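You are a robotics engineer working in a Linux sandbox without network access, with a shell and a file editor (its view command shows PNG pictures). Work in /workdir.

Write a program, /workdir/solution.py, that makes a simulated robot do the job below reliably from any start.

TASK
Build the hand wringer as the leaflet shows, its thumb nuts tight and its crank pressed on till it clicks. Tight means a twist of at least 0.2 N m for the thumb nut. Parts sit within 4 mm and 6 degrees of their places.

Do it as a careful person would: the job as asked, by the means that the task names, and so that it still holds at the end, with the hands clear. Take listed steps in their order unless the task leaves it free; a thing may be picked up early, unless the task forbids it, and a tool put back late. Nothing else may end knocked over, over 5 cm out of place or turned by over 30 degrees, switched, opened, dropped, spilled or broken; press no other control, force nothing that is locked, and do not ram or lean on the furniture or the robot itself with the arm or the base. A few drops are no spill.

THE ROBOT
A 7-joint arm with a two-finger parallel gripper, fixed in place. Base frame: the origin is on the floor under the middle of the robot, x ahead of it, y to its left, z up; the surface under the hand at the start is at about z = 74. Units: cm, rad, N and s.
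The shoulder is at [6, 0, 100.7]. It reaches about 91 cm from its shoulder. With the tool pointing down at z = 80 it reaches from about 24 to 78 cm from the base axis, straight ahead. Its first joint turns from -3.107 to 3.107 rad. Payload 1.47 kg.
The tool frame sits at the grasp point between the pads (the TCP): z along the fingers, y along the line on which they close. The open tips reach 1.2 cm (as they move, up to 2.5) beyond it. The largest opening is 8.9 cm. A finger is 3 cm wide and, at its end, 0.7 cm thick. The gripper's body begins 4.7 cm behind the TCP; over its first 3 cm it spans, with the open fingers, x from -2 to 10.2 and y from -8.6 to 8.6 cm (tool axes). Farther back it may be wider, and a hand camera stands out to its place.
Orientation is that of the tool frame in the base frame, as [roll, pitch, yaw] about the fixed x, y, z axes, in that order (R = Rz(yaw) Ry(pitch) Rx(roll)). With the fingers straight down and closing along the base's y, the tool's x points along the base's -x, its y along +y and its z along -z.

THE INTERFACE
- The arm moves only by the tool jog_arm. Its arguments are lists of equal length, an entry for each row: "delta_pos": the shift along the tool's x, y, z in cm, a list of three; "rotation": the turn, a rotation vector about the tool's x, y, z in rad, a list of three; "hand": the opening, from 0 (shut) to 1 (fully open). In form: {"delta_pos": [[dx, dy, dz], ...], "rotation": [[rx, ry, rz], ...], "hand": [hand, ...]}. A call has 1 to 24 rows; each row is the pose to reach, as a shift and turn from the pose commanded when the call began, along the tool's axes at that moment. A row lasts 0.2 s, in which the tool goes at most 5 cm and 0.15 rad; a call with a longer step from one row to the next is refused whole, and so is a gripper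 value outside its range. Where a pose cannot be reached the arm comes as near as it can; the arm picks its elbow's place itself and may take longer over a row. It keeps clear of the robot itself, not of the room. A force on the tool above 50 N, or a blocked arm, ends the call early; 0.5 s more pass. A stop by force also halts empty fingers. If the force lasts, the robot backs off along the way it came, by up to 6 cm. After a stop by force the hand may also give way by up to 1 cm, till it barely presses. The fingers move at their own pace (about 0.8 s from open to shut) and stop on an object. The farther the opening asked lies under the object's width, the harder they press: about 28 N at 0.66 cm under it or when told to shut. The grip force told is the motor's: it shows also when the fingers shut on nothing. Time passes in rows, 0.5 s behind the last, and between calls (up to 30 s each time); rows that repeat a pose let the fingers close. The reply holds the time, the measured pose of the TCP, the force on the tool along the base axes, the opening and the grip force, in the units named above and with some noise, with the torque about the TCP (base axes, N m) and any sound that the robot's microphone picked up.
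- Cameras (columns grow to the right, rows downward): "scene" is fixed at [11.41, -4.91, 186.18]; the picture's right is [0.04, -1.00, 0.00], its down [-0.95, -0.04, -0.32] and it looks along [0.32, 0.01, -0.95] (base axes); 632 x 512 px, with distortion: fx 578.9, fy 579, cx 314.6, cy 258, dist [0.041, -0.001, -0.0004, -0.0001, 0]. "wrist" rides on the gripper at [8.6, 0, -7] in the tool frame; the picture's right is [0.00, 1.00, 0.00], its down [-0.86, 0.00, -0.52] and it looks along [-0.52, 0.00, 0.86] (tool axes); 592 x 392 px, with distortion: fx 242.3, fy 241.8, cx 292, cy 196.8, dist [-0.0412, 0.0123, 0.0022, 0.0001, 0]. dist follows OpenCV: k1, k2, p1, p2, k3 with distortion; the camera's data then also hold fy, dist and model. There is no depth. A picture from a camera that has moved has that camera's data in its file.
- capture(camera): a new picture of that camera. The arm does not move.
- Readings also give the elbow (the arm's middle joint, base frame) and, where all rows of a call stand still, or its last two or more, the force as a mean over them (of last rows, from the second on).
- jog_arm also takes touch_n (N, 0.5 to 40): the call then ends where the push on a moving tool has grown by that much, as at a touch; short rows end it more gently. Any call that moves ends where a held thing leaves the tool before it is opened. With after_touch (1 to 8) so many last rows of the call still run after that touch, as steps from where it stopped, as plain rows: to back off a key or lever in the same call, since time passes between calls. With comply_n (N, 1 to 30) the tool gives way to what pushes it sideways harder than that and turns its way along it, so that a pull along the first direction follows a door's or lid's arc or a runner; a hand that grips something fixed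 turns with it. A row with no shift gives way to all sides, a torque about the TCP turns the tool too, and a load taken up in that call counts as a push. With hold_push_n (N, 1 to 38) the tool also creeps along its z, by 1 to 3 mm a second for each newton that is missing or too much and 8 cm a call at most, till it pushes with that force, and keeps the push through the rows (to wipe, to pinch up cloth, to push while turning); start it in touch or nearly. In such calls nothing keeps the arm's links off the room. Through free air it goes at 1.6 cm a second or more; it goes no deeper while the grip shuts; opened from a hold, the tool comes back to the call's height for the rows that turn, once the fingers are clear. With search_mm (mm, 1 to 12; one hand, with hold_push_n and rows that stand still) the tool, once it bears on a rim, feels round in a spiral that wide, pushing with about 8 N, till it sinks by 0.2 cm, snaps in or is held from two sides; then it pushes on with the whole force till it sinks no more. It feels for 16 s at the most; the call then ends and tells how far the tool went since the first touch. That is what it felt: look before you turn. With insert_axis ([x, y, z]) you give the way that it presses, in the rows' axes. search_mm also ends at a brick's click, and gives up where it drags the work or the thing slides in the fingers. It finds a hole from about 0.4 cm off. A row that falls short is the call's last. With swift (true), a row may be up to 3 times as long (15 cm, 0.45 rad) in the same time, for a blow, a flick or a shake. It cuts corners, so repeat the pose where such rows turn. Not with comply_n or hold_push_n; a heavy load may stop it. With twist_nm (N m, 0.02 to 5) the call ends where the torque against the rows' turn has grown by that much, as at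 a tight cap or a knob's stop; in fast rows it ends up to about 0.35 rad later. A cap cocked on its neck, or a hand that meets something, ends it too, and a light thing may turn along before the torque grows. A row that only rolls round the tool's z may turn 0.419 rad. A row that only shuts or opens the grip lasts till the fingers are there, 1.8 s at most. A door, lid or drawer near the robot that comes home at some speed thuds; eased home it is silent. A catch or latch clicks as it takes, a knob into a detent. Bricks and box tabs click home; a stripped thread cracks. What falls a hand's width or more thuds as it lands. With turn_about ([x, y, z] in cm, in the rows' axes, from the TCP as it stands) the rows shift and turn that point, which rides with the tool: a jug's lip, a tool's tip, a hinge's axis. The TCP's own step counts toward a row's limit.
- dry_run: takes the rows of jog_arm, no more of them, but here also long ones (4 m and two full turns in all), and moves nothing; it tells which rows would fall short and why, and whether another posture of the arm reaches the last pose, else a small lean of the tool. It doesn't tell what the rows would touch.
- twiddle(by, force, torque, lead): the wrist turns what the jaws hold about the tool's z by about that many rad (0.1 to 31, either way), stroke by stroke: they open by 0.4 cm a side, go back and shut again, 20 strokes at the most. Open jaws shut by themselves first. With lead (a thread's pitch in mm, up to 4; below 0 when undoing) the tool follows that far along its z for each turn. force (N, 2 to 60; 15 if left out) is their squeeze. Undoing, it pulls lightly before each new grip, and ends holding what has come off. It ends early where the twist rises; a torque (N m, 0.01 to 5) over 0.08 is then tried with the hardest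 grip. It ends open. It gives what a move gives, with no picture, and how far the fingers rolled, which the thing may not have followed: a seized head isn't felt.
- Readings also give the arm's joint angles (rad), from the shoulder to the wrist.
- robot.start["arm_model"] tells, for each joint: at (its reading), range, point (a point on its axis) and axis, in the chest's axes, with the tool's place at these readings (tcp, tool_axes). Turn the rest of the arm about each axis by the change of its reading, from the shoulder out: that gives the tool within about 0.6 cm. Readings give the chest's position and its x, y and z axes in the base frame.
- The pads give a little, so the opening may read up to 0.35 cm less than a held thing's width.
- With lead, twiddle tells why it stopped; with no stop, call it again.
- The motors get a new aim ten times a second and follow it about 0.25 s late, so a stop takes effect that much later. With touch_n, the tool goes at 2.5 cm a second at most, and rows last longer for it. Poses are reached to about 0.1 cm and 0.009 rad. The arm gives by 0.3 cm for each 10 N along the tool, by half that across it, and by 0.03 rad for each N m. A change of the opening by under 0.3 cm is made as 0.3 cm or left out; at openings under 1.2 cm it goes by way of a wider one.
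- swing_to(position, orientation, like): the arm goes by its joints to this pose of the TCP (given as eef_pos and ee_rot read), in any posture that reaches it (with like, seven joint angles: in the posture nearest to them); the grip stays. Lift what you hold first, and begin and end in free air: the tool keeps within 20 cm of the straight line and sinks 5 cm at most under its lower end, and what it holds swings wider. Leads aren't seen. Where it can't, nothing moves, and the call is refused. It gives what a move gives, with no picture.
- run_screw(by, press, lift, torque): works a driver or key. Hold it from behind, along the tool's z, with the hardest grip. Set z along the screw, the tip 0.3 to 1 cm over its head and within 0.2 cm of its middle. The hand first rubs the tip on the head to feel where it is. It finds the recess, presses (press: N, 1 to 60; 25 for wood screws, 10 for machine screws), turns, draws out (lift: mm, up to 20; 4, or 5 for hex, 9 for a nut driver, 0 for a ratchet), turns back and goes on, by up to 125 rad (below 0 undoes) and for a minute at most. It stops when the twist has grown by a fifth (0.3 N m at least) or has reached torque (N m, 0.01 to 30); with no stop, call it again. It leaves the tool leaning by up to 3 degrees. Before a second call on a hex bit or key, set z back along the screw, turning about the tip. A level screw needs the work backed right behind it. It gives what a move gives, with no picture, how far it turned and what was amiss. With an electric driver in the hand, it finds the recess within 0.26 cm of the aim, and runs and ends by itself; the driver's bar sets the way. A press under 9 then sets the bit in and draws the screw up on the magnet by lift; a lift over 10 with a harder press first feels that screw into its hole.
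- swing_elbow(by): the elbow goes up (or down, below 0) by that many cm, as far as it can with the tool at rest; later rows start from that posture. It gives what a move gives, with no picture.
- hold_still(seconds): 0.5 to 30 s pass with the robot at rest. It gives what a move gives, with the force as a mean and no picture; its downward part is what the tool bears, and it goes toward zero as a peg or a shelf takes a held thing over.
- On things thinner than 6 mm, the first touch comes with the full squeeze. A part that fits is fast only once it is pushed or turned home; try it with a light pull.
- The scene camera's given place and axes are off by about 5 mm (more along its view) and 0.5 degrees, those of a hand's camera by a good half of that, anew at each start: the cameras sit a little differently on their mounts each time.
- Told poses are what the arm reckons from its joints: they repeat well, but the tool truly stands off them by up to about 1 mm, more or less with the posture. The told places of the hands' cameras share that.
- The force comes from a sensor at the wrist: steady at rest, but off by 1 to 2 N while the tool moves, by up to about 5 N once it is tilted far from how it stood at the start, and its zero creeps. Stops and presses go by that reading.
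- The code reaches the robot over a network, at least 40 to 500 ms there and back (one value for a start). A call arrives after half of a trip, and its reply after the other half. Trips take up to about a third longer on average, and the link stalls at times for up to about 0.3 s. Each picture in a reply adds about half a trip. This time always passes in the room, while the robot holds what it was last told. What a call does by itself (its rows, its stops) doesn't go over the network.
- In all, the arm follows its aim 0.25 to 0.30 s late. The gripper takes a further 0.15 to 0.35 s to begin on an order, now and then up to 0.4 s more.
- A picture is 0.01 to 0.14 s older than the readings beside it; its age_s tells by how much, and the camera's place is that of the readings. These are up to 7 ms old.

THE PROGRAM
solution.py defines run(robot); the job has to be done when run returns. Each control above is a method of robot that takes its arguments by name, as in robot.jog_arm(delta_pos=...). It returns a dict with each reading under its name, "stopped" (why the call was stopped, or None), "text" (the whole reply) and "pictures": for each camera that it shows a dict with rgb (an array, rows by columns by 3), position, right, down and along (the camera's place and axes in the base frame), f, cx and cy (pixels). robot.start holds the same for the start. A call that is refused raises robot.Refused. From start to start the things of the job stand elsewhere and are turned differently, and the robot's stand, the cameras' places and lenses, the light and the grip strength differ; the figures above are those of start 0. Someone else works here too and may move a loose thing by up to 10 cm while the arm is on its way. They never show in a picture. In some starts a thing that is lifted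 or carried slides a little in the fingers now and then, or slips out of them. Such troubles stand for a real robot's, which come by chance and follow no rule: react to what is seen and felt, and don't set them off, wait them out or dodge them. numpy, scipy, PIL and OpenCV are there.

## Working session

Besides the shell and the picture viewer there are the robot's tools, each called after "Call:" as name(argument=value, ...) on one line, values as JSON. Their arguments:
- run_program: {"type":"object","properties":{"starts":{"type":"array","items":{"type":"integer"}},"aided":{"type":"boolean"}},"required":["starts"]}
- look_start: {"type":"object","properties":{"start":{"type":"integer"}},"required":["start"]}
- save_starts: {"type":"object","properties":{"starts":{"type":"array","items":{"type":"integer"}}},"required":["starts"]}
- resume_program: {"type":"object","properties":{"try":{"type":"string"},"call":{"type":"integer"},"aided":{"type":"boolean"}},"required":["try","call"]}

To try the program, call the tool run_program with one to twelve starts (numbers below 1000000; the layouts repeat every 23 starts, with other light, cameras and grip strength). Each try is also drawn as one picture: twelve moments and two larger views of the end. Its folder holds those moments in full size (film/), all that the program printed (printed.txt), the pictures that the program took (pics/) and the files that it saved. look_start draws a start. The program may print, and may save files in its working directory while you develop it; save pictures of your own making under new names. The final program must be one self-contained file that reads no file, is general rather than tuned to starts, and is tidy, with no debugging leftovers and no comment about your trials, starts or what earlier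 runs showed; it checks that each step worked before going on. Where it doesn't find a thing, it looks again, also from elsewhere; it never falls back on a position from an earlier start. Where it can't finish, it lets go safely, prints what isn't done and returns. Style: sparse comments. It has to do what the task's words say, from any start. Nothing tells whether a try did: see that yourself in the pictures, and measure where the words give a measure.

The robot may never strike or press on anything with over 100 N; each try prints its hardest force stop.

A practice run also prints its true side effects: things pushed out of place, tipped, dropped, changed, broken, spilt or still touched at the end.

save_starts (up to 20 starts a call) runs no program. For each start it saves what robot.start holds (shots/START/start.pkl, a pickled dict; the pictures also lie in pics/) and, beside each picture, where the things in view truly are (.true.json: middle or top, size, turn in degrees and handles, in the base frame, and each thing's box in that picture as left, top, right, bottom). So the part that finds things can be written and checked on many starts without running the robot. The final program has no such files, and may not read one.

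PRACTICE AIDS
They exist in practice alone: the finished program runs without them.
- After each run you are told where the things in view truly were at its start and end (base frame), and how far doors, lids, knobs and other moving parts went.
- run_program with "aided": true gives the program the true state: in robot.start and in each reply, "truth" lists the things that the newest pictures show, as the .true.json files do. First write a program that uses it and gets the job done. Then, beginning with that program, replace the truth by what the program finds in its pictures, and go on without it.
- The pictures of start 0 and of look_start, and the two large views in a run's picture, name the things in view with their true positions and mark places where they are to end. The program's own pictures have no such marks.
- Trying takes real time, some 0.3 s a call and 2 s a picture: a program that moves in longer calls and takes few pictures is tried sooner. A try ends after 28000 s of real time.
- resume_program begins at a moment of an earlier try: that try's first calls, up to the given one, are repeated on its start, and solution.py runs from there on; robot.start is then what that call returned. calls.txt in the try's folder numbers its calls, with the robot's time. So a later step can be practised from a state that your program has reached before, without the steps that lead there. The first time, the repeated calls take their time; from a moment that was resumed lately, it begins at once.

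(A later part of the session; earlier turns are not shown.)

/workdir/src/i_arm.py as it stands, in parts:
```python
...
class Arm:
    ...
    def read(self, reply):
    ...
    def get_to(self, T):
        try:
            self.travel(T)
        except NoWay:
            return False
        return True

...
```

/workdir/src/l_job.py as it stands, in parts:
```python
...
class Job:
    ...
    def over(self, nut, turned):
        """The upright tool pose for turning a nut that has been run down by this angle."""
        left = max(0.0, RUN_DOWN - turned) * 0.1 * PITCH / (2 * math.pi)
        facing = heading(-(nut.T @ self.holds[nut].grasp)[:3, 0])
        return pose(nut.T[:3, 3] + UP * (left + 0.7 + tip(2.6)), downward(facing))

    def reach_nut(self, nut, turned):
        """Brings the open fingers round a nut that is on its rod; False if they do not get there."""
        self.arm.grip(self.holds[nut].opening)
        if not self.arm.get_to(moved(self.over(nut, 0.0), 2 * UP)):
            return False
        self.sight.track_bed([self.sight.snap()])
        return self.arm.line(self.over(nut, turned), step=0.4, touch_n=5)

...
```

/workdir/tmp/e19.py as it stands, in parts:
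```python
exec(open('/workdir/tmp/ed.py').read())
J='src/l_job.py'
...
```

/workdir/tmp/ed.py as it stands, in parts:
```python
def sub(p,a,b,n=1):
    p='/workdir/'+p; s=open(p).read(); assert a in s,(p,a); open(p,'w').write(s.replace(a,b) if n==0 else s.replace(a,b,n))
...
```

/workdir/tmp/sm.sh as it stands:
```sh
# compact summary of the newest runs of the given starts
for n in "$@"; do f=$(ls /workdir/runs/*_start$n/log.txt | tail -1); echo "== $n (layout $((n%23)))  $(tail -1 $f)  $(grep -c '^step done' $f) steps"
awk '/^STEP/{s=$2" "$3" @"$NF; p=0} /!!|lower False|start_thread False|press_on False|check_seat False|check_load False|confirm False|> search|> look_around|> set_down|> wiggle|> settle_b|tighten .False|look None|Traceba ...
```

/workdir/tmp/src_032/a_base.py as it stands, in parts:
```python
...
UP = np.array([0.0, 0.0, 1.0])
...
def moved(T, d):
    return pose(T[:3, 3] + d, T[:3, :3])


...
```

```bash
cd /workdir && export OMP_NUM_THREADS=1 OPENBLAS_NUM_THREADS=1; sed -n 80,140p tmp/sim.py; cat src/b_kin.py; cat src/k_plan.py
```

```text
    t=s.arm.load; _sd(s,put); t.T=put.goal; note('set down',t.kind.name,'flips',flips(t.kind,t.T[:3,:3]),'drop',put.drop,'%.1f'%put.cost)
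Job.set_down=sd
_plan=Planner.plan
def plan(s,t,*a,**k):
    t0=time.process_time(); p=_plan(s,t,*a,**k); dt=time.process_time()-t0
    if not p or dt>12 or p[0].cost+p[1].cost>5.5: note('plan',t.kind.name,'flips',flips(t.kind,t.T[:3,:3]),t.middle.round(0),p and '%.1f+%.1f'%(p[0].cost,p[1].cost),'%.0fs'%dt)
    return p
Planner.plan=plan
_ti=Trouble.__init__
def ti(s,*a): _ti(s,*a); note('!!',a[0],[sys._getframe(i).f_code.co_name for i in (1,2,3)])
Trouble.__init__=ti
def scatter(job,t,rng,drop):
    w=job.world; k=t.kind; bed=job.bed
    for _ in range(200):
        if drop:
            f=rng.random(); xy=(t.middle+f*(bed.middle-t.middle))[:2]+rng.normal(size=2)*3; R=rz(rng.random()*6.3)@k.rests[rng.integers(len(k.rests))]
        else:
            xy=t.middle[:2]+flat(rng.random()*6.3)[:2]*rng.random()*10; R=rz(rng.normal()*.3)@t.T[:3,:3]
        for lv in (TABLE,TABLE+BOARD):
            T=k.resting(R,xy,lv); X=apply(T,k.skin)
            if lv>TABLE and min(b.beyond(xy) for b in w.things if b.kind in BOARDS)>-1: continue
            if all(o.distance(X).min()>-.02 and Thing(k,T).distance(apply(o.T,o.kind.skin)).min()>-.02 for o in w.things if o is not t):
                t.T=T; return
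def simulate(n,seed):
    st,th=world_of(n); r=Sim(st); job=Job(r); r.job=job; job.world.things=th; NOTES.clear(); rng=np.random.default_rng(seed*1000+n); t0=time.process_time()
    for k in PARTS:
        for t in sorted(job.world.of(k),key=lambda t:-t.score)[k.count:]: th.remove(t)
    job.todo=[s for i,s in enumerate(STEPS) if sum(x[0] is s[0] for x in STEPS[:i+1])<=len(job.world.of(s[0]))]
    miss=len(STEPS)-len(job.todo); _step=job.step
    def step(kind,seat):
        c=[t for t in job.world.loose() if t.kind is kind]
        if seed and rng.random()<.5: scatter(job,c[-1],rng,kind.radius<8 and rng.random()<.7)
        _step(kind,seat)
    job.step=step
    try: job.build(); res='ok'
    except (Trouble,Failure) as e: res='FAIL %s %s'%(e,job.todo[0][0].name); pickle.dump((n,[(t.kind.name,t.T,t.seat) for t in job.world.things]),open('/workdir/tmp/fail_%d_%d.pkl'%(n,seed),'wb'))
    job.leave()
    print('==',n,'layout',n%23,'seed',seed,res,'missing',miss,'calls',r.calls,'t%.0f cpu%.0f'%(r.t,time.process_time()-t0))
    for x,c in collections.Counter(NOTES).items(): print('   ',x[:150],'x%d'%c if c>1 else '')
    sys.stdout.flush()
if sys.argv[1]!='-':
    for n in sys.argv[2:]: simulate(int(n),int(sys.argv[1]))


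class Kinematics:
    def __init__(self, start):
        m = start["arm_model"]
        chest = pose(start["chest position"], np.array(start["chest axes"]).T)
        self.at = np.array(m["at"])
        self.lo, self.hi = np.array(m["range"]).T
        self.point = apply(chest, m["point"])
        self.axis = unit(np.array(m["axis"]) @ chest[:3, :3].T)
        u, _, vt = np.linalg.svd(np.array(m["tool_axes"]).T)
        self.tool = chest @ pose(m["tcp"], u @ vt)
        self.shoulder = self.point[1]

    def forward(self, q):
        R, t = np.eye(3), np.zeros(3)
        points, axes = np.zeros((7, 3)), np.zeros((7, 3))
        for i in range(7):
            points[i], axes[i] = R @ self.point[i] + t, R @ self.axis[i]
            R = R @ turn(self.axis[i] * (q[i] - self.at[i]))
            t = points[i] - R @ self.point[i]
        return pose(t, R) @ self.tool, points, axes

    def links(self, q):
        """The forearm and wrist as balls [x, y, z, radius]."""
        T, points, _ = self.forward(q)
        wrist = points[5] + (points[6] - points[5]) @ (np.eye(3) - np.outer(T[:3, 2], T[:3, 2]))
        X = np.vstack([np.linspace(points[3], points[5], 6), wrist])
        return np.c_[X, np.full(len(X), 6.5)]

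    def descend(self, T, q, rest, margin, anyway=False):
        lo, hi = self.lo + margin, self.hi - margin
        lo[3], hi[3] = 0.4 + 0.77 * margin, 3.16 - 0.5 * margin
        pull = np.array([0.0, 0.0, 1.0, 0.0, 0.3, 0.0, 0.0])
        q = np.clip(q, lo, hi)
        for i in range(60):
            F, points, axes = self.forward(q)
            e = np.r_[(T[:3, 3] - F[:3, 3]) / 30, cv2.Rodrigues(T[:3, :3] @ F[:3, :3].T)[0].ravel()]
            if i > 12 and e @ e < 1e-7:
                return q
            J = np.vstack([np.cross(axes, F[:3, 3] - points).T / 30, axes.T])
            want = 0.5 * pull * (rest - q) * (i < 12)
            free = np.ones(7)
            for _ in range(3):
                A = J * free
                dq = want * free + A.T @ np.linalg.solve(A @ A.T + 1e-3 * np.eye(6), e - A @ want)
                stuck = ((q <= lo) & (dq < 0)) | ((q >= hi) & (dq > 0))
                if not stuck.any():
                    break
                free[stuck] = 0
            q = np.clip(q + dq * min(1.0, 0.4 / (np.abs(dq).max() + 1e-9)), lo, hi)
        return q if anyway else None

    def solve(self, T, near=None, margin=0.3):
        """Elbow-up joint angles for a tool pose, well inside the limits; None if there are none."""
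        out = heading(T[:3, 3] - self.shoulder)
        roll = wrap(out - heading(T[:3, 0]))
        seeds = [(0.0, roll)]
        if abs(roll) > 2.2:
            seeds += [(s * 0.7, s * 2.5) for s in (-1, 1)] + [(-s * 0.7, s * 2.5) for s in (-1, 1)]
        best, best_cost = None, np.inf
        for swivel, q7 in seeds:
            rest = np.array([out, 0.3, swivel, 1.6, 0.0, 1.2, q7])
            q = self.descend(T, rest.copy(), rest, margin)
            if q is not None and q[1] > -0.95 and abs(q[2]) < 1.6 and abs(q[4]) < 1.9:
                cost = abs(q[2]) + abs(q[4]) + (0 if near is None else 0.3 * np.abs(q - near).max())
                if cost < best_cost:
                    best, best_cost = q, cost
        return best

    def stretch(self, T, near=None):
        """As solve, but close to the limits where that is the only way."""
        q = self.solve(T, near)
        return self.solve(T, near, 0.08) if q is None else q


Take = collections.namedtuple("Take", "cost grasp width opening")
Put = collections.namedtuple("Put", "cost goal drop opening away")
# A pose for a part, the heights from which it may be let go, and the hand's way in and out as shifts from there.
Goal = collections.namedtuple("Goal", "cost pose drops way")
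THREADED = (PEDESTAL, WOOD, PRESSURE, SPRING, BRIDGE)
STAND_OFF = 2.5
LEANS = [sign * lean for lean in (0, 12, 21, 30, 37, 45, 60) for sign in (1, -1)][1:]
PAD = np.array([(x, 0.0, -z) for x in np.arange(-1.3, 1.31, 0.2) for z in np.arange(0.15, 2.8, 0.2)])


def closings(thing, grip):
    """The directions, in the part's axes, along which the fingers may close, each with the way down."""
    kind, up = thing.kind, thing.T[2, :3]
    if grip.across is not None:
        lines = [s * np.eye(3)[grip.across] for s in (1, -1)]
        downs = np.vstack([np.eye(3), -np.eye(3)])
        return [(y, downs[(downs @ up + 9 * np.abs(downs @ y)).argmin()]) for y in lines if abs(y @ up) < 0.45]
    axis = np.eye(3)[kind.axis]
    if abs(axis @ up) > 0.7:
        down = -axis * np.sign(axis @ up)
        return [(flat(a), down) for a in np.radians(np.arange(0, 360, 15))]
    y = unit(np.cross(axis, up))
    return [(s * y, unit(np.cross(axis, y))) for s in (1, -1)]


def hold_cost(kind, grasp, width):
    """How poor a grip is: by the pads' area on the part and their distance from its middle."""
    X = apply(grasp, PAD + [0, 0, tip(width)])
    gaps = np.array([kind.distance(X + s * width / 2 * grasp[:3, 1]) for s in (-1, 1)])
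    touch = gaps < (0.04 + gaps.min(1, keepdims=True))
    if gaps.min() < -0.2 or gaps.min(1).max() > 0.15 or touch.sum(1).min() < 5:
        return np.inf
    lever = np.linalg.norm(np.mean([X[t].mean(0) for t in touch], axis=0) - kind.middle)
    return 12 / touch.sum(1).min() + (0.12 * lever if kind.radius < 8 else 0.0)


def lean_cost(down):
    return (np.arccos(np.clip(down, -1, 1)) / 0.8) ** 2


def grasps(thing):
    """All ways to grip the thing as it lies: (cost, tool pose in its axes, width), cheapest first."""
    kind, up, found = thing.kind, thing.T[2, :3], []
    floor = (kind.hull @ up).min() + 0.25
    for grip in kind.grips:
        for (y, down), lean in itertools.product(closings(thing, grip), LEANS):
            z = turn(y * math.radians(lean)) @ down
            x = np.cross(y, z)
            for spot, (i, side), depth in itertools.product(grip.spots, enumerate(grip.sideways), grip.deeper):
                point = np.array(spot) + side * x + depth * z
                point = point + unit(up - y * (up @ y)) * max(0.0, floor - point @ up + 1.5 * abs(x @ up))
                grasp = pose(point - z * tip(grip.width), np.c_[x, y, z])
                cost = hold_cost(kind, grasp, grip.width) + lean_cost(-z @ up) + 0.15 * (i > 0) + 2 * abs(y @ up)
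                if cost < np.inf and -z @ up > 0.4:
                    found.append((cost + (grip.width > 8), grasp, grip.width))
    return sorted(found, key=lambda f: f[0])


def centred(grasp, slack=0.25):
    """Whether the tool's axis is the part's, as it must be to screw a nut on."""
    return grasp[2, 2] < -0.997 and np.linalg.norm(apply(inv(grasp), UP)[:2]) < slack


def suits(kind, grasp):
    """Whether a part that is held like this can be fitted: the crank is pressed on by hub and handle together."""
    return centred(grasp) if kind is NUT else kind is not CRANK or abs(grasp[2, 1]) > 0.9


def variants(kind, T):
    """All poses in which the part looks as it does at T."""
    turns = [np.eye(3)] if kind.axis is None else [turn(np.eye(3)[kind.axis] * a) for a in np.radians(range(0, 360, 15))]
    pivot = kind.middle if kind.axis != 0 else np.zeros(3)
    return [T @ pose(pivot - R @ pivot, R) for R in (twin @ spin for twin in kind.twins for spin in turns)]


def rise_for(kind, seat):
    """How far over its seat a part is clear of the rods."""
    return 6.0 if kind is CRANK else ROD_TOP + 1.0 - seat[2, 3] - kind.hull[:, 2].min()


def upward(height):
    return np.linspace(0, height, int(height / 1.7) + 2)[:, None] * UP


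def clear_of(thing, T, width):
    """How far over the gripping pose T the fingers are well clear of the thing."""
    return max(5.0, apply(thing.T, thing.kind.hull)[:, 2].max() + 2.5 - apply(T, (0, 0, tip(width)))[2])


def flips(kind, R):
    """How many quarter turns a part with axes R lacks to stand as it does in the wringer."""
    if kind.axis == 0 or kind is CRANK:
        return round(abs(R[2, 0]))
    return round(math.acos(np.clip(max(R[2] @ twin[2] for twin in kind.twins), -1, 1)) / (math.pi / 2))


class Planner:
    """Chooses how to take a part and how to put it down."""

    def __init__(self, arm, world):
        self.arm, self.world, self.snags, self.postures = arm, world, [], {}

    def posture(self, T):
        cell = 1.5 if np.linalg.norm(T[:3, 3] - self.arm.kin.shoulder) < 67 else 0.2
        key = np.rint(T[:3] / [0.05, 0.05, 0.05, cell]).astype(int).tobytes(), cell
        if key not in self.postures:
            self.postures[key] = self.arm.kin.stretch(T)
        return self.postures[key]

    def way_in(self, T, width, way, thing, taking):
        """The cost of coming along `way` to T and closing or opening there, and the opening for it."""
        least = -0.3 if taking else 0.1
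        shut = self.world.clearance(placed(moved(T, way[0]), hand_balls(round(width, 1))), [thing], 0.6)
        best, opening = -1.0, None
        for extra in (1.4, 0.7, 0.5) if shut > least else ():
            trial = round(min(OPEN, width + extra), 1)
            balls = np.vstack([placed(moved(T, shift), hand_balls(trial)) for shift in way])
            gap = min(shut, self.world.clearance(balls, [] if taking else [thing], 0.6))
            if gap > best + 0.02:
                best, opening = gap, trial
            if gap >= min(shut, extra / 2 - 0.1, 0.35):
                break
        squeeze = 10 * max(0.0, 0.12 - best) * (1 + len(self.snags))
        return (2.5 * (0.6 - best) + squeeze if best > least else np.inf), opening

    def reach_cost(self, T, way, thing):
        """How awkward T and the end of its way are for the arm; poses like those that failed cost more."""
        q = self.posture(T)
        if q is None or self.world.clearance(self.arm.kin.links(q), [thing], 1.5) < 1.5:
            return np.inf
        postures = [q] + [self.posture(moved(T, shift)) for shift in way[[way[:, 2].argmax(), -1]]]
        if any(p is None for p in postures):
            return np.inf
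        strain = max(np.maximum(0, [abs(p[6]) - 1.9, abs(p[6]) - 2.76, 0.95 - p[3], 0.62 - p[3], p[3] - 3.0, -0.6 - p[1]])
                     @ [0.4, 5.0, 1.0, 10.0, 10.0, 3.0] for p in postures)
        snags = sum(all(np.less(apart(T, snag), (1.2, 0.25))) for snag in self.snags)
        return np.abs(q) @ [0, 0, 0.3, 0, 0.2, 0, 0.15] + strain + 1.5 * snags

    def put(self, thing, grasp, width, goals, bound=np.inf):
        """The best way to one of the goals with this grasp; None if there is none."""
        P = np.array([goal.pose for goal in goals]).reshape(-1, 4, 4) @ grasp
        costs = np.array([goal.cost for goal in goals]) + 0.6 * lean_cost(-P[:, 2, 2])
        costs[P[:, 2, 2] > -0.25] = np.inf
        balls = hand_balls(round(width, 1))
        lowest = (P[:, 2, :3] @ balls[:, :3].T - balls[:, 3]).min(1) + P[:, 2, 3]
        best = None
        for i in np.argsort(costs):
            for drop in goals[i].drops:
                cost = costs[i] + 0.7 * drop
                if cost >= bound or lowest[i] + drop < TABLE + 0.1:
                    continue
                way = np.maximum(goals[i].way, (-np.inf, -np.inf, drop))
                tight, opening = self.way_in(P[i], width, way, thing, False)
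                if cost + tight < bound:
                    cost += tight + self.reach_cost(P[i], way, thing)
                    if cost < bound:
                        best, bound = Put(cost, goals[i].pose, drop, opening, way[-1]), cost - 0.1
                    break
        return best

    def plan(self, thing, goals, fitting):
        """The best way to take the thing to one of the goals, as (Take, Put); None if there is none."""
        best, bound = None, 12.0 if fitting else 20.0
        for cost, grasp, width in grasps(thing):
            if cost >= bound:
                break
            if fitting and not suits(thing.kind, grasp):
                continue
            T = thing.T @ grasp
            way = upward(clear_of(thing, T, width))
            tight, opening = self.way_in(T, width, way, thing, True)
            cost += tight + (self.reach_cost(T, way, thing) if cost + tight < bound else 0.0)
            put = self.put(thing, grasp, width, goals, bound - cost) if cost < bound else None
            if put:
                best, bound = (Take(cost, grasp, width, opening), put), cost + put.cost - 0.1
            elif best:
                # The longer the search goes on, the more another plan has to gain.
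                bound -= 0.008 if cost < bound else 0.002
        return best

    def seat_goals(self, kind, seat):
        """The ways for a part to sit at its seat, which is given in the bed's axes."""
        T = self.world.of(BED)[0].T @ seat
        rise = rise_for(kind, seat)
        if kind is not CRANK:
            drops = [d for d in (0, 0.4, 0.8, 1.5, 2.5, 4.5) if d == 0 or (kind in THREADED and d < rise - 2.5)]
            return [Goal(0.0, V, drops, upward(rise)) for V in variants(kind, T)]
        way_in = np.vstack([STAND_OFF / 2 * T[:3, 0], upward(rise) + STAND_OFF * T[:3, 0]])
        others, goals = [t for t in self.world.things if t.kind in (CRANK, DRIVE)], []
        for angle, side in itertools.product((1.57, 1.25, 1.9, 0.95, 2.2), (1, -1)):
            V = T @ pose(R=rx(side * angle))
            if self.world.clearance(specks(np.vstack(apply(V, kind.skin) + way_in[:, None])), others) > 0:
                way_out = upward(rise)[:, 2:] * side * V[:3, 1]
                goals.append(Goal(float(angle > 1.6), V, [0], np.vstack([way_out[:1], way_in, way_out])))
        return goals

    def handle_grip(self, crank):
        """The best tool pose for closing on the handle of the hanging crank; None if there is none."""
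        options, way = [], upward(8)
        for yaw, lean, tilt in itertools.product((0, math.pi), (0, -0.2, -0.4, 0.15), (0, 0.35, -0.35)):
            R = rx(tilt) @ ry(-lean) @ downward(yaw)
            T = crank.T @ pose(np.array([4.9, 0, -4.6]) + R[:, 2] * (0.6 - tip(2.0)), R)
            tight = max(self.way_in(T, width, way, crank, True)[0] for width in (2.1, 6.6))
            options.append((tight + self.reach_cost(T, way, crank) + abs(tilt) + 0.5 * abs(lean), T))
        cost, T = min(options, key=lambda option: option[0])
        return T if cost < np.inf else None

    def drag(self, pan):
        """Where closed fingers go into the pan and how they move to give it room; None if it has enough."""
        def room(shift):
            T = moved(pan.T, shift * across)
            return self.world.clearance(np.vstack([placed(T @ grasp, hand_balls(7.0)), placed(T, rim)]), [pan], 0.3)

        across, rim = unit(pan.T[:3, 1] * [1, 1, 0]), specks(PAN.points * [1, 1, 0] + 0.6 * UP)
        for _, grasp, _ in grasps(pan):
            T = moved(pan.T @ grasp, 0.4 * UP)
            shift = max(np.arange(-2.4, 2.5, 0.3), key=lambda s: room(s) - 0.02 * abs(s))
            stroke = across * (shift + 1.9 * np.sign(shift))
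            if self.reach_cost(T, np.vstack([upward(5), stroke]), pan) < np.inf:
                return (T, stroke) if room(shift) > room(0) + 0.2 else None
        return None

    def clutter(self, thing):
        """Points on everything else that stands on the boards or near them."""
        return np.vstack([apply(t.T, t.kind.studs if t.kind in BOARDS else t.kind.skin)
                          for t in self.world.things if t is not thing])

    def free_spots(self, thing, clutter):
        """The roomiest places for setting a part down: on the boards, or on the table between them and the bed."""
        bases, radius = [t for t in self.world.things if t.kind in BOARDS + [BED]], thing.kind.radius
        area = cv2.convexHull(np.vstack([apply(t.T, t.kind.hull)[:, :2] for t in bases]).astype(np.float32))
        xy = np.array([p for p in itertools.product(range(-90, 90, 2), repeat=2)
                       if cv2.pointPolygonTest(area, p, True) > 0], float)
        out = np.min([base.beyond(xy) for base in bases], axis=0)
        X = np.c_[xy, TABLE + BOARD * (out < 0)][(out > radius + 0.5) | (out < -4)]
        room = np.linalg.norm(X[:, None, :2] - clutter[:, :2], axis=2).min(1).clip(0, radius + 8)
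        far = np.abs(np.linalg.norm((X - self.arm.kin.shoulder)[:, :2], axis=1) - 50)
        merit, spots = room - 0.25 * far - 0.5 * np.maximum(0, far - 14) - 2 * (X[:, 2] == TABLE), []
        for snag in self.snags:
            merit -= 5 * (np.linalg.norm(X[:, :2] - snag[:2, 3], axis=1) < 7)
        for i in np.argsort(-merit):
            if room[i] > min(radius + 1, 5) and all(np.linalg.norm(X[i] - s) > 7 for s in spots):
                spots.append(X[i])
        return spots[:3]

    def rest_goals(self, thing):
        """Ways to set a part down in the open: upright, or else lying with its top free and towards the robot."""
        kind, clutter, goals = thing.kind, self.clutter(thing), []
        for (rank, spot), rest, yaw in itertools.product(enumerate(self.free_spots(thing, clutter)), kind.rests,
                                                         np.radians(range(0, 360, 45))):
            out = heading(spot - self.arm.kin.shoulder)
            T = kind.resting(rz(out + yaw) @ rest, spot, spot[2])
            if Thing(kind, T).distance(clutter).min() > 1.0:
                left, cost = flips(kind, rest), 0.3 * rank
                if left:
                    top = min((T[:3, :3] @ twin[:, 2] for twin in kind.twins), key=lambda top: top @ flat(out))
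                    hand = np.array([[*(spot + f * (top + UP)), 6] for f in (9, 14)])
                    cost += 5 + 2 * top @ flat(out) + 6 * (left >= flips(kind, thing.T[:3, :3]))
                    cost += 3 * (self.world.clearance(hand, [thing]) < 0)
                upright = kind.axis is not None and abs(rest[2, kind.axis]) > 0.9
                goals += [Goal(cost, V, (0, 0.4, 0.8), upward(4)) for V in variants(kind, T)[::24 if upright else 1]]
        return goals

    def relocation(self, thing):
        """A plan for setting a part down elsewhere; if there is one, one that brings it nearer to upright."""
        goals, left = self.rest_goals(thing), flips(thing.kind, thing.T[:3, :3])
        better = [goal for goal in goals if flips(thing.kind, goal.pose[:3, :3]) < left]
        return (better and self.plan(thing, better, fitting=False)) or self.plan(thing, goals, fitting=False)
```

```bash
cd /workdir && export OMP_NUM_THREADS=1 OPENBLAS_NUM_THREADS=1; timeout 550 python3 tmp/sim.py 0 311 2>&1 | tail -40; bash tmp/sm.sh 311 313
```

```text
A thumb nut was not found tight when it was tried again.
== 311 layout 12 seed 0 ok missing 0 calls 404 t1681 cpu120
    plan spring flips 0 [81. 23. 75.] 1.2+1.0 38s 
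    plan spring flips 1 [52. 13. 75.] 2.7+2.9 4s 
    SHORT line let_be [ 0.98  1.03 -0.    0.42  0.    1.68 -0.13] 
    SHORT line let_be [ 0.89  1.01 -0.    0.42  0.    1.7   0.04] 
    plan thumb nut flips 0 [76. 26. 76.] None 3s 
    set down thumb nut flips 0 drop 0 0.3 
    !! a pose is out of reach ['travel', 'get_to', 'reach_nut'] 
    SHORT line let_be [ 0.89  1.02 -0.    0.42  0.    1.7   0.04] 
    plan crank flips 0 [72. 37. 76.] None 1s 
    set down crank flips 0 drop 0 0.1 
== 311 (layout 12)  END real 4025 cpu 202  19 steps
 spring [11.5 @277
    .292 swing t655 [44.42, 32.63, 98.67] F [-1.7, 1.0, 1.1] [-0.05, -0.2, 0.03] w 0.0 thud the held thing left the tool; the commanded pose is
    !! mount Lost the spring slipped out of the fingers
    > look_around spring
 bridge [ @415
    > wiggle
 thumb nut @526
    .540 jog_a 7 [ -2.96 0. -15.01] t1433 [62.07, 33.37, 98.01] F [-0.5, -0.1, -0.6] [0.01, -0.07, 0.02] w 0.0 thud row 7: the held thing left 
    !! mount Lost the thumb nut slipped out of the fingers
    > look_around thumb nut
    > set_down
 crank [15.1 @668
    > set_down
== 313 (layout 14)  END real 5152 cpu 184  19 steps
 pressure block @197
    !! pick Trouble the pressure block was not gripped
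 pressure block @236
    look None
 spring [11.5 @291
    > wiggle
    > wiggle
    > wiggle
    > wiggle
 spring [11.5 @355
    > wiggle
    > wiggle
    > wiggle
    > wiggle
    lower False left [ 0.16 -0.06 1.46]
 thumb nut @430
    > set_down
 thumb nut @516
    > set_down
 crank [15.1 @659
    > set_down
    press_on False left [0.7 0.74 0.15]
    check_load False s0.31 d[0. 0. 0.] a[0. 0. 0.] 
    !! mount Trouble the crank has slid in the fingers
    > set_down
```

```bash
cd /workdir && f=$(ls runs/*_start311/log.txt | tail -1); grep -n "STEP\|check_nuts\|reach_nut" $f | tail -22 | cut -c1-160; cat tmp/lg.sh; cat tmp/wrap.py | head -90
```

```text
43:STEP drip pan [0.  0.  2.1] call 17
102:STEP pedestal block [-11.5   0.    2.1] call 53
143:STEP pedestal block [11.5  0.   2.1] call 79
182:STEP drive roller [0.  0.  7.1] call 103
219:STEP wooden block [-11.5   0.    7.1] call 125
260:STEP wooden block [11.5  0.   7.1] call 152
300:STEP idle roller [ 0.   0.  11.2] call 177
337:STEP pressure block [-11.5   0.   11.2] call 199
378:STEP pressure block [11.5  0.  11.2] call 225
419:STEP spring [-11.5  -3.   13. ] call 251
460:STEP spring [11.5  3.  13. ] call 277
533:STEP spring [-11.5   3.   13. ] call 325
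595:STEP spring [11.5 -3.  13. ] call 367
663:STEP bridge [ 0.   0.  15.4] call 415
720:STEP thumb nut [-11.5  -3.   16.2] call 451
771:STEP thumb nut [11.5  3.  16.2] call 486
832:STEP thumb nut [-11.5   3.   16.2] call 526
959:STEP thumb nut [11.5 -3.  16.2] call 613
1019:> check_nuts
1040:STEP crank [15.1  0.   7.1] call 668
# lg.sh start from_call to_call
f=$(ls /workdir/runs/*_start$1/log.txt | tail -1)
awk -v a=$2 -v b=$3 '{ if (match($0,/^ *\.[0-9]+ /)) { s=$1; sub(/\./,"",s); c=s+0 } if (c>=a && c<=b) print }' $f | sed "s/ cpu[0-9]*\$//; s/seen True //; s/ tilt 0.0\$//; s/  */ /g; s/jog_a/j/; s/{'touch_n': \([0-9]*\)}/T\1/; s/, / /g; s/'//g" | cut -c1-${4:-190}


import pickle, time, sys, traceback
np.set_printoptions(precision=2, suppress=True, linewidth=200)
_LOG = open('log.txt', 'w'); _S = dict(depth=0, job=None, pics=0, truth=[], calls=0); _SNAPS = []
_NAMES = {'wringer bed': BED, 'drip pan': PAN, 'pedestal block': PEDESTAL, 'wooden block': WOOD, 'pressure block': PRESSURE, 'drive roller': DRIVE, 'idle roller': IDLE, 'wringer bridge': BRIDGE, 'pressure spring': SPRING, 'thumb nut': NUT}
def L(*a): print(' ' * _S['depth'] + ' '.join(str(x) for x in a), file=_LOG, flush=True)
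def _short(s): return (s or '').replace('the force on the tool changed by as much as was asked', 'TOUCH').replace('stopped in row', 'row')[:170]
def _tilt(T): return math.degrees(math.acos(np.clip(T[2, 2], -1, 1)))
def _terr(t):
    c = [(np.linalg.norm(np.array(s['centre']) - t.middle), s) for s in _S['truth'] if _NAMES.get(s['name']) is t.kind or (t.kind is CRANK and 'crank' in s['name'])]
    if not c: return ''
    d, s = min(c, key=lambda x: x[0])
    return 'terr %s tilt %.1f' % (t.middle - np.array(s['centre']), s['tilt'])
def _d(t): return '%s %s yaw %.1f tilt %.1f s%.2f %s' % (t.kind.name, t.middle, math.degrees(heading(t.T[:3, 0])), _tilt(t.T), t.score, _terr(t))
class _Rec:
    def __init__(s, r): s.r = r; s.start = r.start; s.Refused = r.Refused
    def __getattr__(s, n):
        def f(**k):
            _S['calls'] += 1
            r = getattr(s.r, n)(**k)
            if n == 'capture':
                _S['truth'] = r.get('truth', []); _S['pics'] += 1; _S['pic'] = {a: b for a, b in r['pictures'][k['camera']].items() if a != 'rgb'}
            else:
                o = {a: b for a, b in k.items() if a not in ('delta_pos', 'rotation', 'hand', 'position', 'orientation', 'like')}
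                L('.%d' % _S['calls'], n[:5], len(k.get('hand', '')) or '', np.array(k['delta_pos'][-1]) if 'delta_pos' in k else '', o or '', 't%.0f' % r['time'], r['eef_pos'], 'F', r.get('mean force', r['ft_force']), r['moment'], 'w', r['grip_width'], r.get('heard', ''), _short(r['stopped']), *[(a, r[a]) for a in ('fingers rolled', 'strokes') if a in r])
            return r
        return f
def _hook(cls, name, pre=None, post=None):
    f = getattr(cls, name)
    def g(self, *a, **k):
        t0 = time.process_time(); m = pre(self, *a, **k) if pre else None; _S['depth'] += 1
        try: r = f(self, *a, **k)
        except (Trouble, Failure) as e:
            _S['depth'] -= 1
            if not getattr(e, 'told', 0): L('!!', name, type(e).__name__, e); e.told = 1
            raise
        _S['depth'] -= 1
        if post: L(name, post(self, r, m, *a, **k), 'cpu%.0f' % (time.process_time() - t0))
        return r
    setattr(cls, name, g)
def _state(job):
    w, a, s = job.world, job.arm, job.sight
    return dict(things=[(t.kind.name, t.T, t.score, t.seat, t is a.load) for t in w.things], dropped=w.dropped, mount=s.mount.copy(), tone=s.tone, shift=s.shift, width=a.width, grasp=a.grasp, reply={k: v for k, v in a.reply.items() if k != 'pictures'}, todo=len(job.todo), holds=[(w.things.index(t), tuple(h)) for t, h in job.holds.items() if t in w.things], call=_S['calls'])
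def _snap(self, r, m):
    _SNAPS.append(dict(_state(_S['job']), n=_S['pics'], pic=_S['pic'], truth=_S['truth'], by=sys._getframe(2).f_code.co_name)); return '#%d' % _S['pics']
_hook(Sight, 'snap', None, _snap)
_hook(Sight, 'survey', None, lambda s, r, m: 'mount %s %s\n' % (s.mount[:3, 3], np.degrees(rotvec(s.mount[:3, :3]))) + '\n'.join('   ' + _d(t) for t in s.world.things))
_hook(Sight, 'look', lambda s, t: L('look at', _d(t)), lambda s, r, m, t: r and _d(r))
for _n in ('search', 'look_around', 'find_bed'): _hook(Sight, _n, lambda s, *a, _n=_n: L('>', _n, a[:1] and getattr(a[0], 'name', '')), lambda s, r, m, *a: [(t.kind.name[:4], t.middle.round(1).tolist(), round(t.score, 2)) for t in s.world.loose() if a and (t.kind is a[0] or (isinstance(a[0], list) and t.kind in a[0]))])
_judge = judge
def judge(thing, views, others):
    r = _judge(thing, views, others); _S['judged'] = (thing, r); return r
def _last(T):
    g, ok = _S['judged']; return 'seen %s s%.2f d%s a%s' % (ok, g.score, apply(g.T, g.kind.middle) - apply(T, g.kind.middle), np.degrees(rotvec(g.T[:3, :3] @ T[:3, :3].T)))
_hook(Sight, 'confirm', lambda s, t: t.T, lambda s, r, m, t: '%s %s %s' % (r, _last(m), _terr(t)))
_hook(Sight, 'check_seat', lambda s, t: t.T, lambda s, r, m, t: '%s %s %s' % (bool(r and fits(r.T, t.T)), _last(t.T), _terr(t)))
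_hook(Sight, 'track_bed', lambda s, v: s.world.of(BED)[0].T, lambda s, r, m, v: '%s %s' % (r, _last(m)))
_hook(Sight, 'check_load', lambda s, v: s.arm.grasp, lambda s, r, m, v: '%s s%.2f d%s a%s %s' % (r, s.arm.load.score, apply(inv(s.arm.grasp), s.arm.load.kind.middle) - apply(inv(m), s.arm.load.kind.middle), np.degrees(rotvec(s.arm.grasp[:3, :3].T @ m[:3, :3])), _terr(s.arm.load)))
_hook(Sight, 'memorise', lambda s: s.arm.grasp, lambda s, r, m: 'd%s a%s %s' % (apply(inv(s.arm.grasp), s.arm.load.kind.middle) - apply(inv(m), s.arm.load.kind.middle), np.degrees(rotvec(s.arm.grasp[:3, :3].T @ m[:3, :3])), _terr(s.arm.load)))
def _plan(s, p, m, t, *a, **k):
    if not p: return 'NONE'
    take, put = p; ln = lambda T: math.degrees(math.acos(np.clip(-T[2, 2], -1, 1))) * np.sign(-T[2, 0] + 1e-9)
    return '%.1f+%.1f w%.1f/%.1f/%.1f l%.0f/%.0f p%s drop %.1f' % (take.cost, put.cost, take.width, take.opening, put.opening, ln(t.T @ take.grasp), ln(put.goal @ take.grasp), apply(take.grasp, (0, 0, tip(take.width))).round(1), put.drop)
_hook(Planner, 'plan', None, _plan)
_hook(Job, 'step', lambda s, k, seat: L('STEP', k.name, seat[:3, 3], 'call', _S['calls']), lambda s, r, m, k, seat: 'done')
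for _n in ('pick', 'set_down', 'mount', 'lay_aside', 'hang', 'drag', 'wiggle', 'settle_bridge', 'check_nuts'): _hook(Job, _n, lambda s, *a, _n=_n: L('>', _n))
for _n in ('lower', 'start_thread', 'press_on'): _hook(Job, _n, lambda s, T, *a: L('> to', T[:3, 3]), lambda s, r, m, T, *a: '%s left %s' % (r, (s.arm.T - T)[:3, 3]))
_hook(Job, 'tighten', None, lambda s, r, m, n, a: '%s left %s' % (r, (s.arm.T - s.over(n, 99))[:3, 3]))
_init = Job.__init__
def _init2(self, robot): _init(self, robot); _S['job'] = self
Job.__init__ = _init2
_run = run
def run(robot):
    t0 = time.time()
    try: _run(_Rec(robot))
    except Exception: L(traceback.format_exc()); print(traceback.format_exc()[-500:])
    st = {k: v for k, v in robot.start.items() if k != 'pictures'}
    pickle.dump(dict(snaps=_SNAPS, start=st, end=_state(_S['job'])), open('data.pkl', 'wb'))
    L('END real %.0f cpu %.0f' % (time.time() - t0, time.process_time()))
```

```bash
cd /workdir && f=$(ls runs/*_start311/log.txt | tail -1); sed -n 1005,1040p $f | cut -c1-190
```

```text
  .643 jog_a 3 [0. 0. 0.]  t1779 [29.61, 40.15, 94.03] F [-0.62, -0.35, 0.02] [0.04, -0.07, 0.01] w 4.08  
   .644 jog_a 13 [ 0.03 -0.   -0.  ]  t1782 [29.63, 40.16, 94.01] F [-0.5, -0.1, 0.1] [0.01, -0.07, 0.02] w 4.08  
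   .645 twidd   {'by': 31, 'torque': 0.3, 'lead': 1.25} t1846 [29.53, 40.24, 93.69] F [-0.61, 0.03, 0.01] [-0.01, -0.09, 0.02] w 4.08   ('fingers rolled', 17.628) ('strokes', 7)
   .646 jog_a 2 [ 0. -0.  0.] {'touch_n': 5} t1847 [29.53, 40.24, 93.69] F [-0.64, -0.03, 0.03] [0.02, -0.1, 0.02] w 4.08  
   .647 twidd   {'by': 31, 'torque': 0.3, 'lead': 1.25} t1909 [29.49, 40.18, 93.41] F [-0.44, -0.03, -0.23] [-0.02, -0.05, 0.02] w 4.08   ('fingers rolled', 15.708) ('strokes', 6)
   .648 jog_a 2 [0.   0.   0.03] {'touch_n': 5} t1911 [29.49, 40.18, 93.42] F [-0.4, 0.0, -0.2] [0.0, -0.05, 0.02] w 4.08  
   .649 twidd   {'by': 31, 'torque': 0.3, 'lead': 1.25} t1937 [29.48, 40.22, 93.35] F [-0.46, -0.37, -0.18] [0.03, -0.06, 0.02] w 4.04  the twist at the wrist rose to the torque asked for ('
  tighten (True, 36.146) left [-0.1   0.07  0.1 ] cpu0
  .650 jog_a 3 [0. 0. 0.]  t1939 [29.48, 40.22, 93.35] F [-0.45, -0.38, -0.19] [0.05, -0.06, 0.02] w 4.04  
  .651 jog_a 4 [ 0.04 -0.03 -6.  ]  t1940 [29.5, 40.14, 99.32] F [-0.4, -0.3, -0.1] [0.04, -0.06, 0.02] w 4.04  
   snap #163 cpu0
   track_bed True seen True s0.70 d[-0.09  0.02  0.03] a[ 0.    0.   -0.02] cpu0
  check_seat True seen True s0.67 d[ 0.05 -0.06  0.19] a[-2.   -1.02  0.  ] terr [-15.31 -17.23   0.01] tilt 0.0 cpu0
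step done cpu4
> check_nuts
 .653 jog_a 4 [ 0.04 -0.03 -6.  ]  t1942 [29.48, 40.18, 105.32] F [-0.4, -0.2, -0.4] [0.01, -0.05, 0.02] w 4.04  
 .654 jog_a 4 [ 0.04 -0.03 -6.  ]  t1944 [29.47, 40.13, 111.31] F [-0.4, -0.3, -0.4] [0.04, -0.06, 0.02] w 4.04  
 .655 swing    t1948 [33.97, 36.19, 98.24] F [-0.1, -0.2, -0.1] [0.02, 0.0, 0.02] w 4.08  
 snap #164 cpu0
 track_bed True seen True s0.86 d[0.01 0.02 0.  ] a[ 0. -0.  0.] cpu0
 .657 jog_a 10 [0.02 0.   4.8 ] {'touch_n': 5} t1951 [34.03, 36.21, 93.44] F [-0.9, -0.5, -0.4] [0.07, -0.12, 0.03] w 4.04  
  .658 jog_a 1 [0. 0. 0.]  t1952 [34.02, 36.19, 93.48] F [-0.64, -0.34, -0.15] [0.05, -0.08, 0.02] w 4.04  
  .659 twidd   {'by': 31, 'torque': 0.3, 'lead': 1.25} t1964 [34.02, 36.21, 93.47] F [-0.41, -0.49, 0.19] [0.08, -0.05, 0.02] w 3.96  the twist at the wrist rose to the torque asked for ('fi
 tighten (True, 0.017) left [ 0.03 -0.    0.2 ] cpu0
 .660 jog_a 3 [0. 0. 0.]  t1966 [34.02, 36.21, 93.47] F [-0.4, -0.5, 0.16] [0.07, -0.07, 0.02] w 3.96  
 .661 jog_a 4 [-0.01 -0.01 -6.  ]  t1968 [34.0, 36.16, 99.52] F [-0.5, -0.6, -0.2] [0.07, -0.05, 0.02] w 3.96  
 .662 jog_a 4 [-0.82 -5.96  1.2 ]  t1969 [29.47, 40.2, 98.35] F [-1.0, -0.5, 0.2] [0.06, -0.12, 0.01] w 3.96  
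 snap #165 cpu0
 track_bed False seen False s0.00 d[-0.01  0.02  0.01] a[ 0.  0. -0.] cpu0
 .664 jog_a 10 [0.  0.  4.8] {'touch_n': 5} t1973 [29.51, 40.19, 93.49] F [-0.7, -0.3, -0.2] [0.04, -0.09, 0.02] w 3.96  
  .665 jog_a 1 [0. 0. 0.]  t1974 [29.51, 40.19, 93.49] F [-0.59, -0.32, -0.1] [0.03, -0.07, 0.02] w 3.96  
  .666 twidd   {'by': 31, 'torque': 0.3, 'lead': 1.25} t1986 [29.53, 40.19, 93.49] F [-0.8, -0.48, -0.06] [0.04, -0.1, 0.02] w 4.04  the twist at the wrist rose to the torque asked for ('fin
 tighten (True, 0.297) left [0.03 0.   0.21] cpu0
 .667 jog_a 3 [0. 0. 0.]  t1988 [29.53, 40.19, 93.49] F [-0.85, -0.49, -0.04] [0.06, -0.13, 0.02] w 4.04  
 .668 jog_a 4 [-0.01  0.   -6.  ]  t1990 [29.47, 40.14, 99.59] F [-0.3, -0.5, -0.2] [0.06, -0.03, 0.01] w 4.04  
STEP crank [15.1  0.   7.1] call 668
```

```bash
cd /workdir && export OMP_NUM_THREADS=1 OPENBLAS_NUM_THREADS=1; cat > tmp/e20.py <<'EOF'
exec(open('/workdir/tmp/ed.py').read())
sub('/workdir/src/l_job.py','''        if not self.arm.get_to(moved(self.over(nut, 0.0), 2 * UP)):
''','''        if not any(self.arm.get_to(moved(self.over(nut, turned), rise * UP)) for rise in (3.0, 1.3)):
''')
EOF
python3 tmp/e20.py; bash tmp/mk.sh; timeout 550 python3 tmp/sim.py 0 311 313 2>&1 | tail -40
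```

```text
ok
A thumb nut was not found tight when it was tried again.
== 311 layout 12 seed 0 ok missing 0 calls 404 t1681 cpu111
    plan spring flips 0 [81. 23. 75.] 1.2+1.0 35s 
    plan spring flips 1 [52. 13. 75.] 2.7+2.9 4s 
    SHORT line let_be [ 0.98  1.03 -0.    0.42  0.    1.68 -0.13] 
    SHORT line let_be [ 0.89  1.01 -0.    0.42  0.    1.7   0.04] 
    plan thumb nut flips 0 [76. 26. 76.] None 3s 
    set down thumb nut flips 0 drop 0 0.3 
    !! a pose is out of reach ['travel', 'get_to', 'reach_nut'] 
    SHORT line let_be [ 0.89  1.02 -0.    0.42  0.    1.7   0.04] 
    plan crank flips 0 [72. 37. 76.] None 1s 
    set down crank flips 0 drop 0 0.1 
== 313 layout 14 seed 0 ok missing 0 calls 422 t1849 cpu118
    plan spring flips 0 [78. 14. 75.] 1.2+0.9 18s 
    plan spring flips 0 [56. 33. 75.] 1.5+1.0 12s 
    SHORT line let_be [ 0.95  1.01 -0.    0.42  0.    1.71  0.08] 
    plan thumb nut flips 0 [74. 28. 76.] None 3s 
    set down thumb nut flips 0 drop 0 0.0 
    plan thumb nut flips 0 [80. 26. 76.] None 3s 
    plan thumb nut flips 0 [80. 26. 76.] 1.4+0.1 15s 
    set down thumb nut flips 0 drop 0 0.1 
    plan crank flips 0 [76. 33. 76.] None 1s 
    set down crank flips 0 drop 0 0.1 Traceback (most recent call last):
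  File "/workdir/tmp/e20.py", line 2, in <module>
    sub('/workdir/src/l_job.py','''        if not self.arm.get_to(moved(self.over(nut, 0.0), 2 * UP)):
    ~~~^^^^^^^^^^^^^^^^^^^^^^^^^^^^^^^^^^^^^^^^^^^^^^^^^^^^^^^^^^^^^^^^^^^^^^^^^^^^^^^^^^^^^^^^^^^^^^^
    ''','''        if not any(self.arm.get_to(moved(self.over(nut, turned), rise * UP)) for rise in (3.0, 1.3)):
    ^^^^^^^^^^^^^^^^^^^^^^^^^^^^^^^^^^^^^^^^^^^^^^^^^^^^^^^^^^^^^^^^^^^^^^^^^^^^^^^^^^^^^^^^^^^^^^^^^^^^^^^^^^^^
    ''')
    ^^^^
  File "<string>", line 2, in sub
FileNotFoundError: [Errno 2] No such file or directory: '/workdir//workdir/src/l_job.py'
```

```bash
cd /workdir && export OMP_NUM_THREADS=1 OPENBLAS_NUM_THREADS=1; sed -i "s#/workdir/src/l_job.py#src/l_job.py#" tmp/e20.py; python3 tmp/e20.py; bash tmp/mk.sh; timeout 550 python3 tmp/sim.py 0 311 313 2>&1 | tail -40
```

```text
ok
== 311 layout 12 seed 0 ok missing 0 calls 409 t1826 cpu112
    plan spring flips 0 [81. 23. 75.] 1.2+1.0 36s 
    plan spring flips 1 [52. 13. 75.] 2.7+2.9 4s 
    SHORT line let_be [ 0.98  1.03 -0.    0.42  0.    1.68 -0.13] 
    SHORT line let_be [ 0.89  1.01 -0.    0.42  0.    1.7   0.04] 
    plan thumb nut flips 0 [76. 26. 76.] None 2s 
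    set down thumb nut flips 0 drop 0 0.3 
    !! a pose is out of reach ['travel', 'get_to', '<genexpr>'] 
    SHORT line let_be [ 0.98  1.04 -0.    0.42  0.    1.67 -0.13] 
    SHORT line let_be [ 0.89  1.02 -0.    0.42  0.    1.7   0.04] 
    plan crank flips 0 [72. 37. 76.] None 1s 
    set down crank flips 0 drop 0 0.1 
== 313 layout 14 seed 0 ok missing 0 calls 422 t1849 cpu111
    plan spring flips 0 [78. 14. 75.] 1.2+0.9 17s 
    SHORT line let_be [ 0.95  1.01 -0.    0.42  0.    1.71  0.08] 
    plan thumb nut flips 0 [74. 28. 76.] None 3s 
    set down thumb nut flips 0 drop 0 0.0 
    plan thumb nut flips 0 [80. 26. 76.] None 3s 
    plan thumb nut flips 0 [80. 26. 76.] 1.4+0.1 13s 
    set down thumb nut flips 0 drop 0 0.1 
    plan crank flips 0 [76. 33. 76.] None 1s 
    set down crank flips 0 drop 0 0.1 
```

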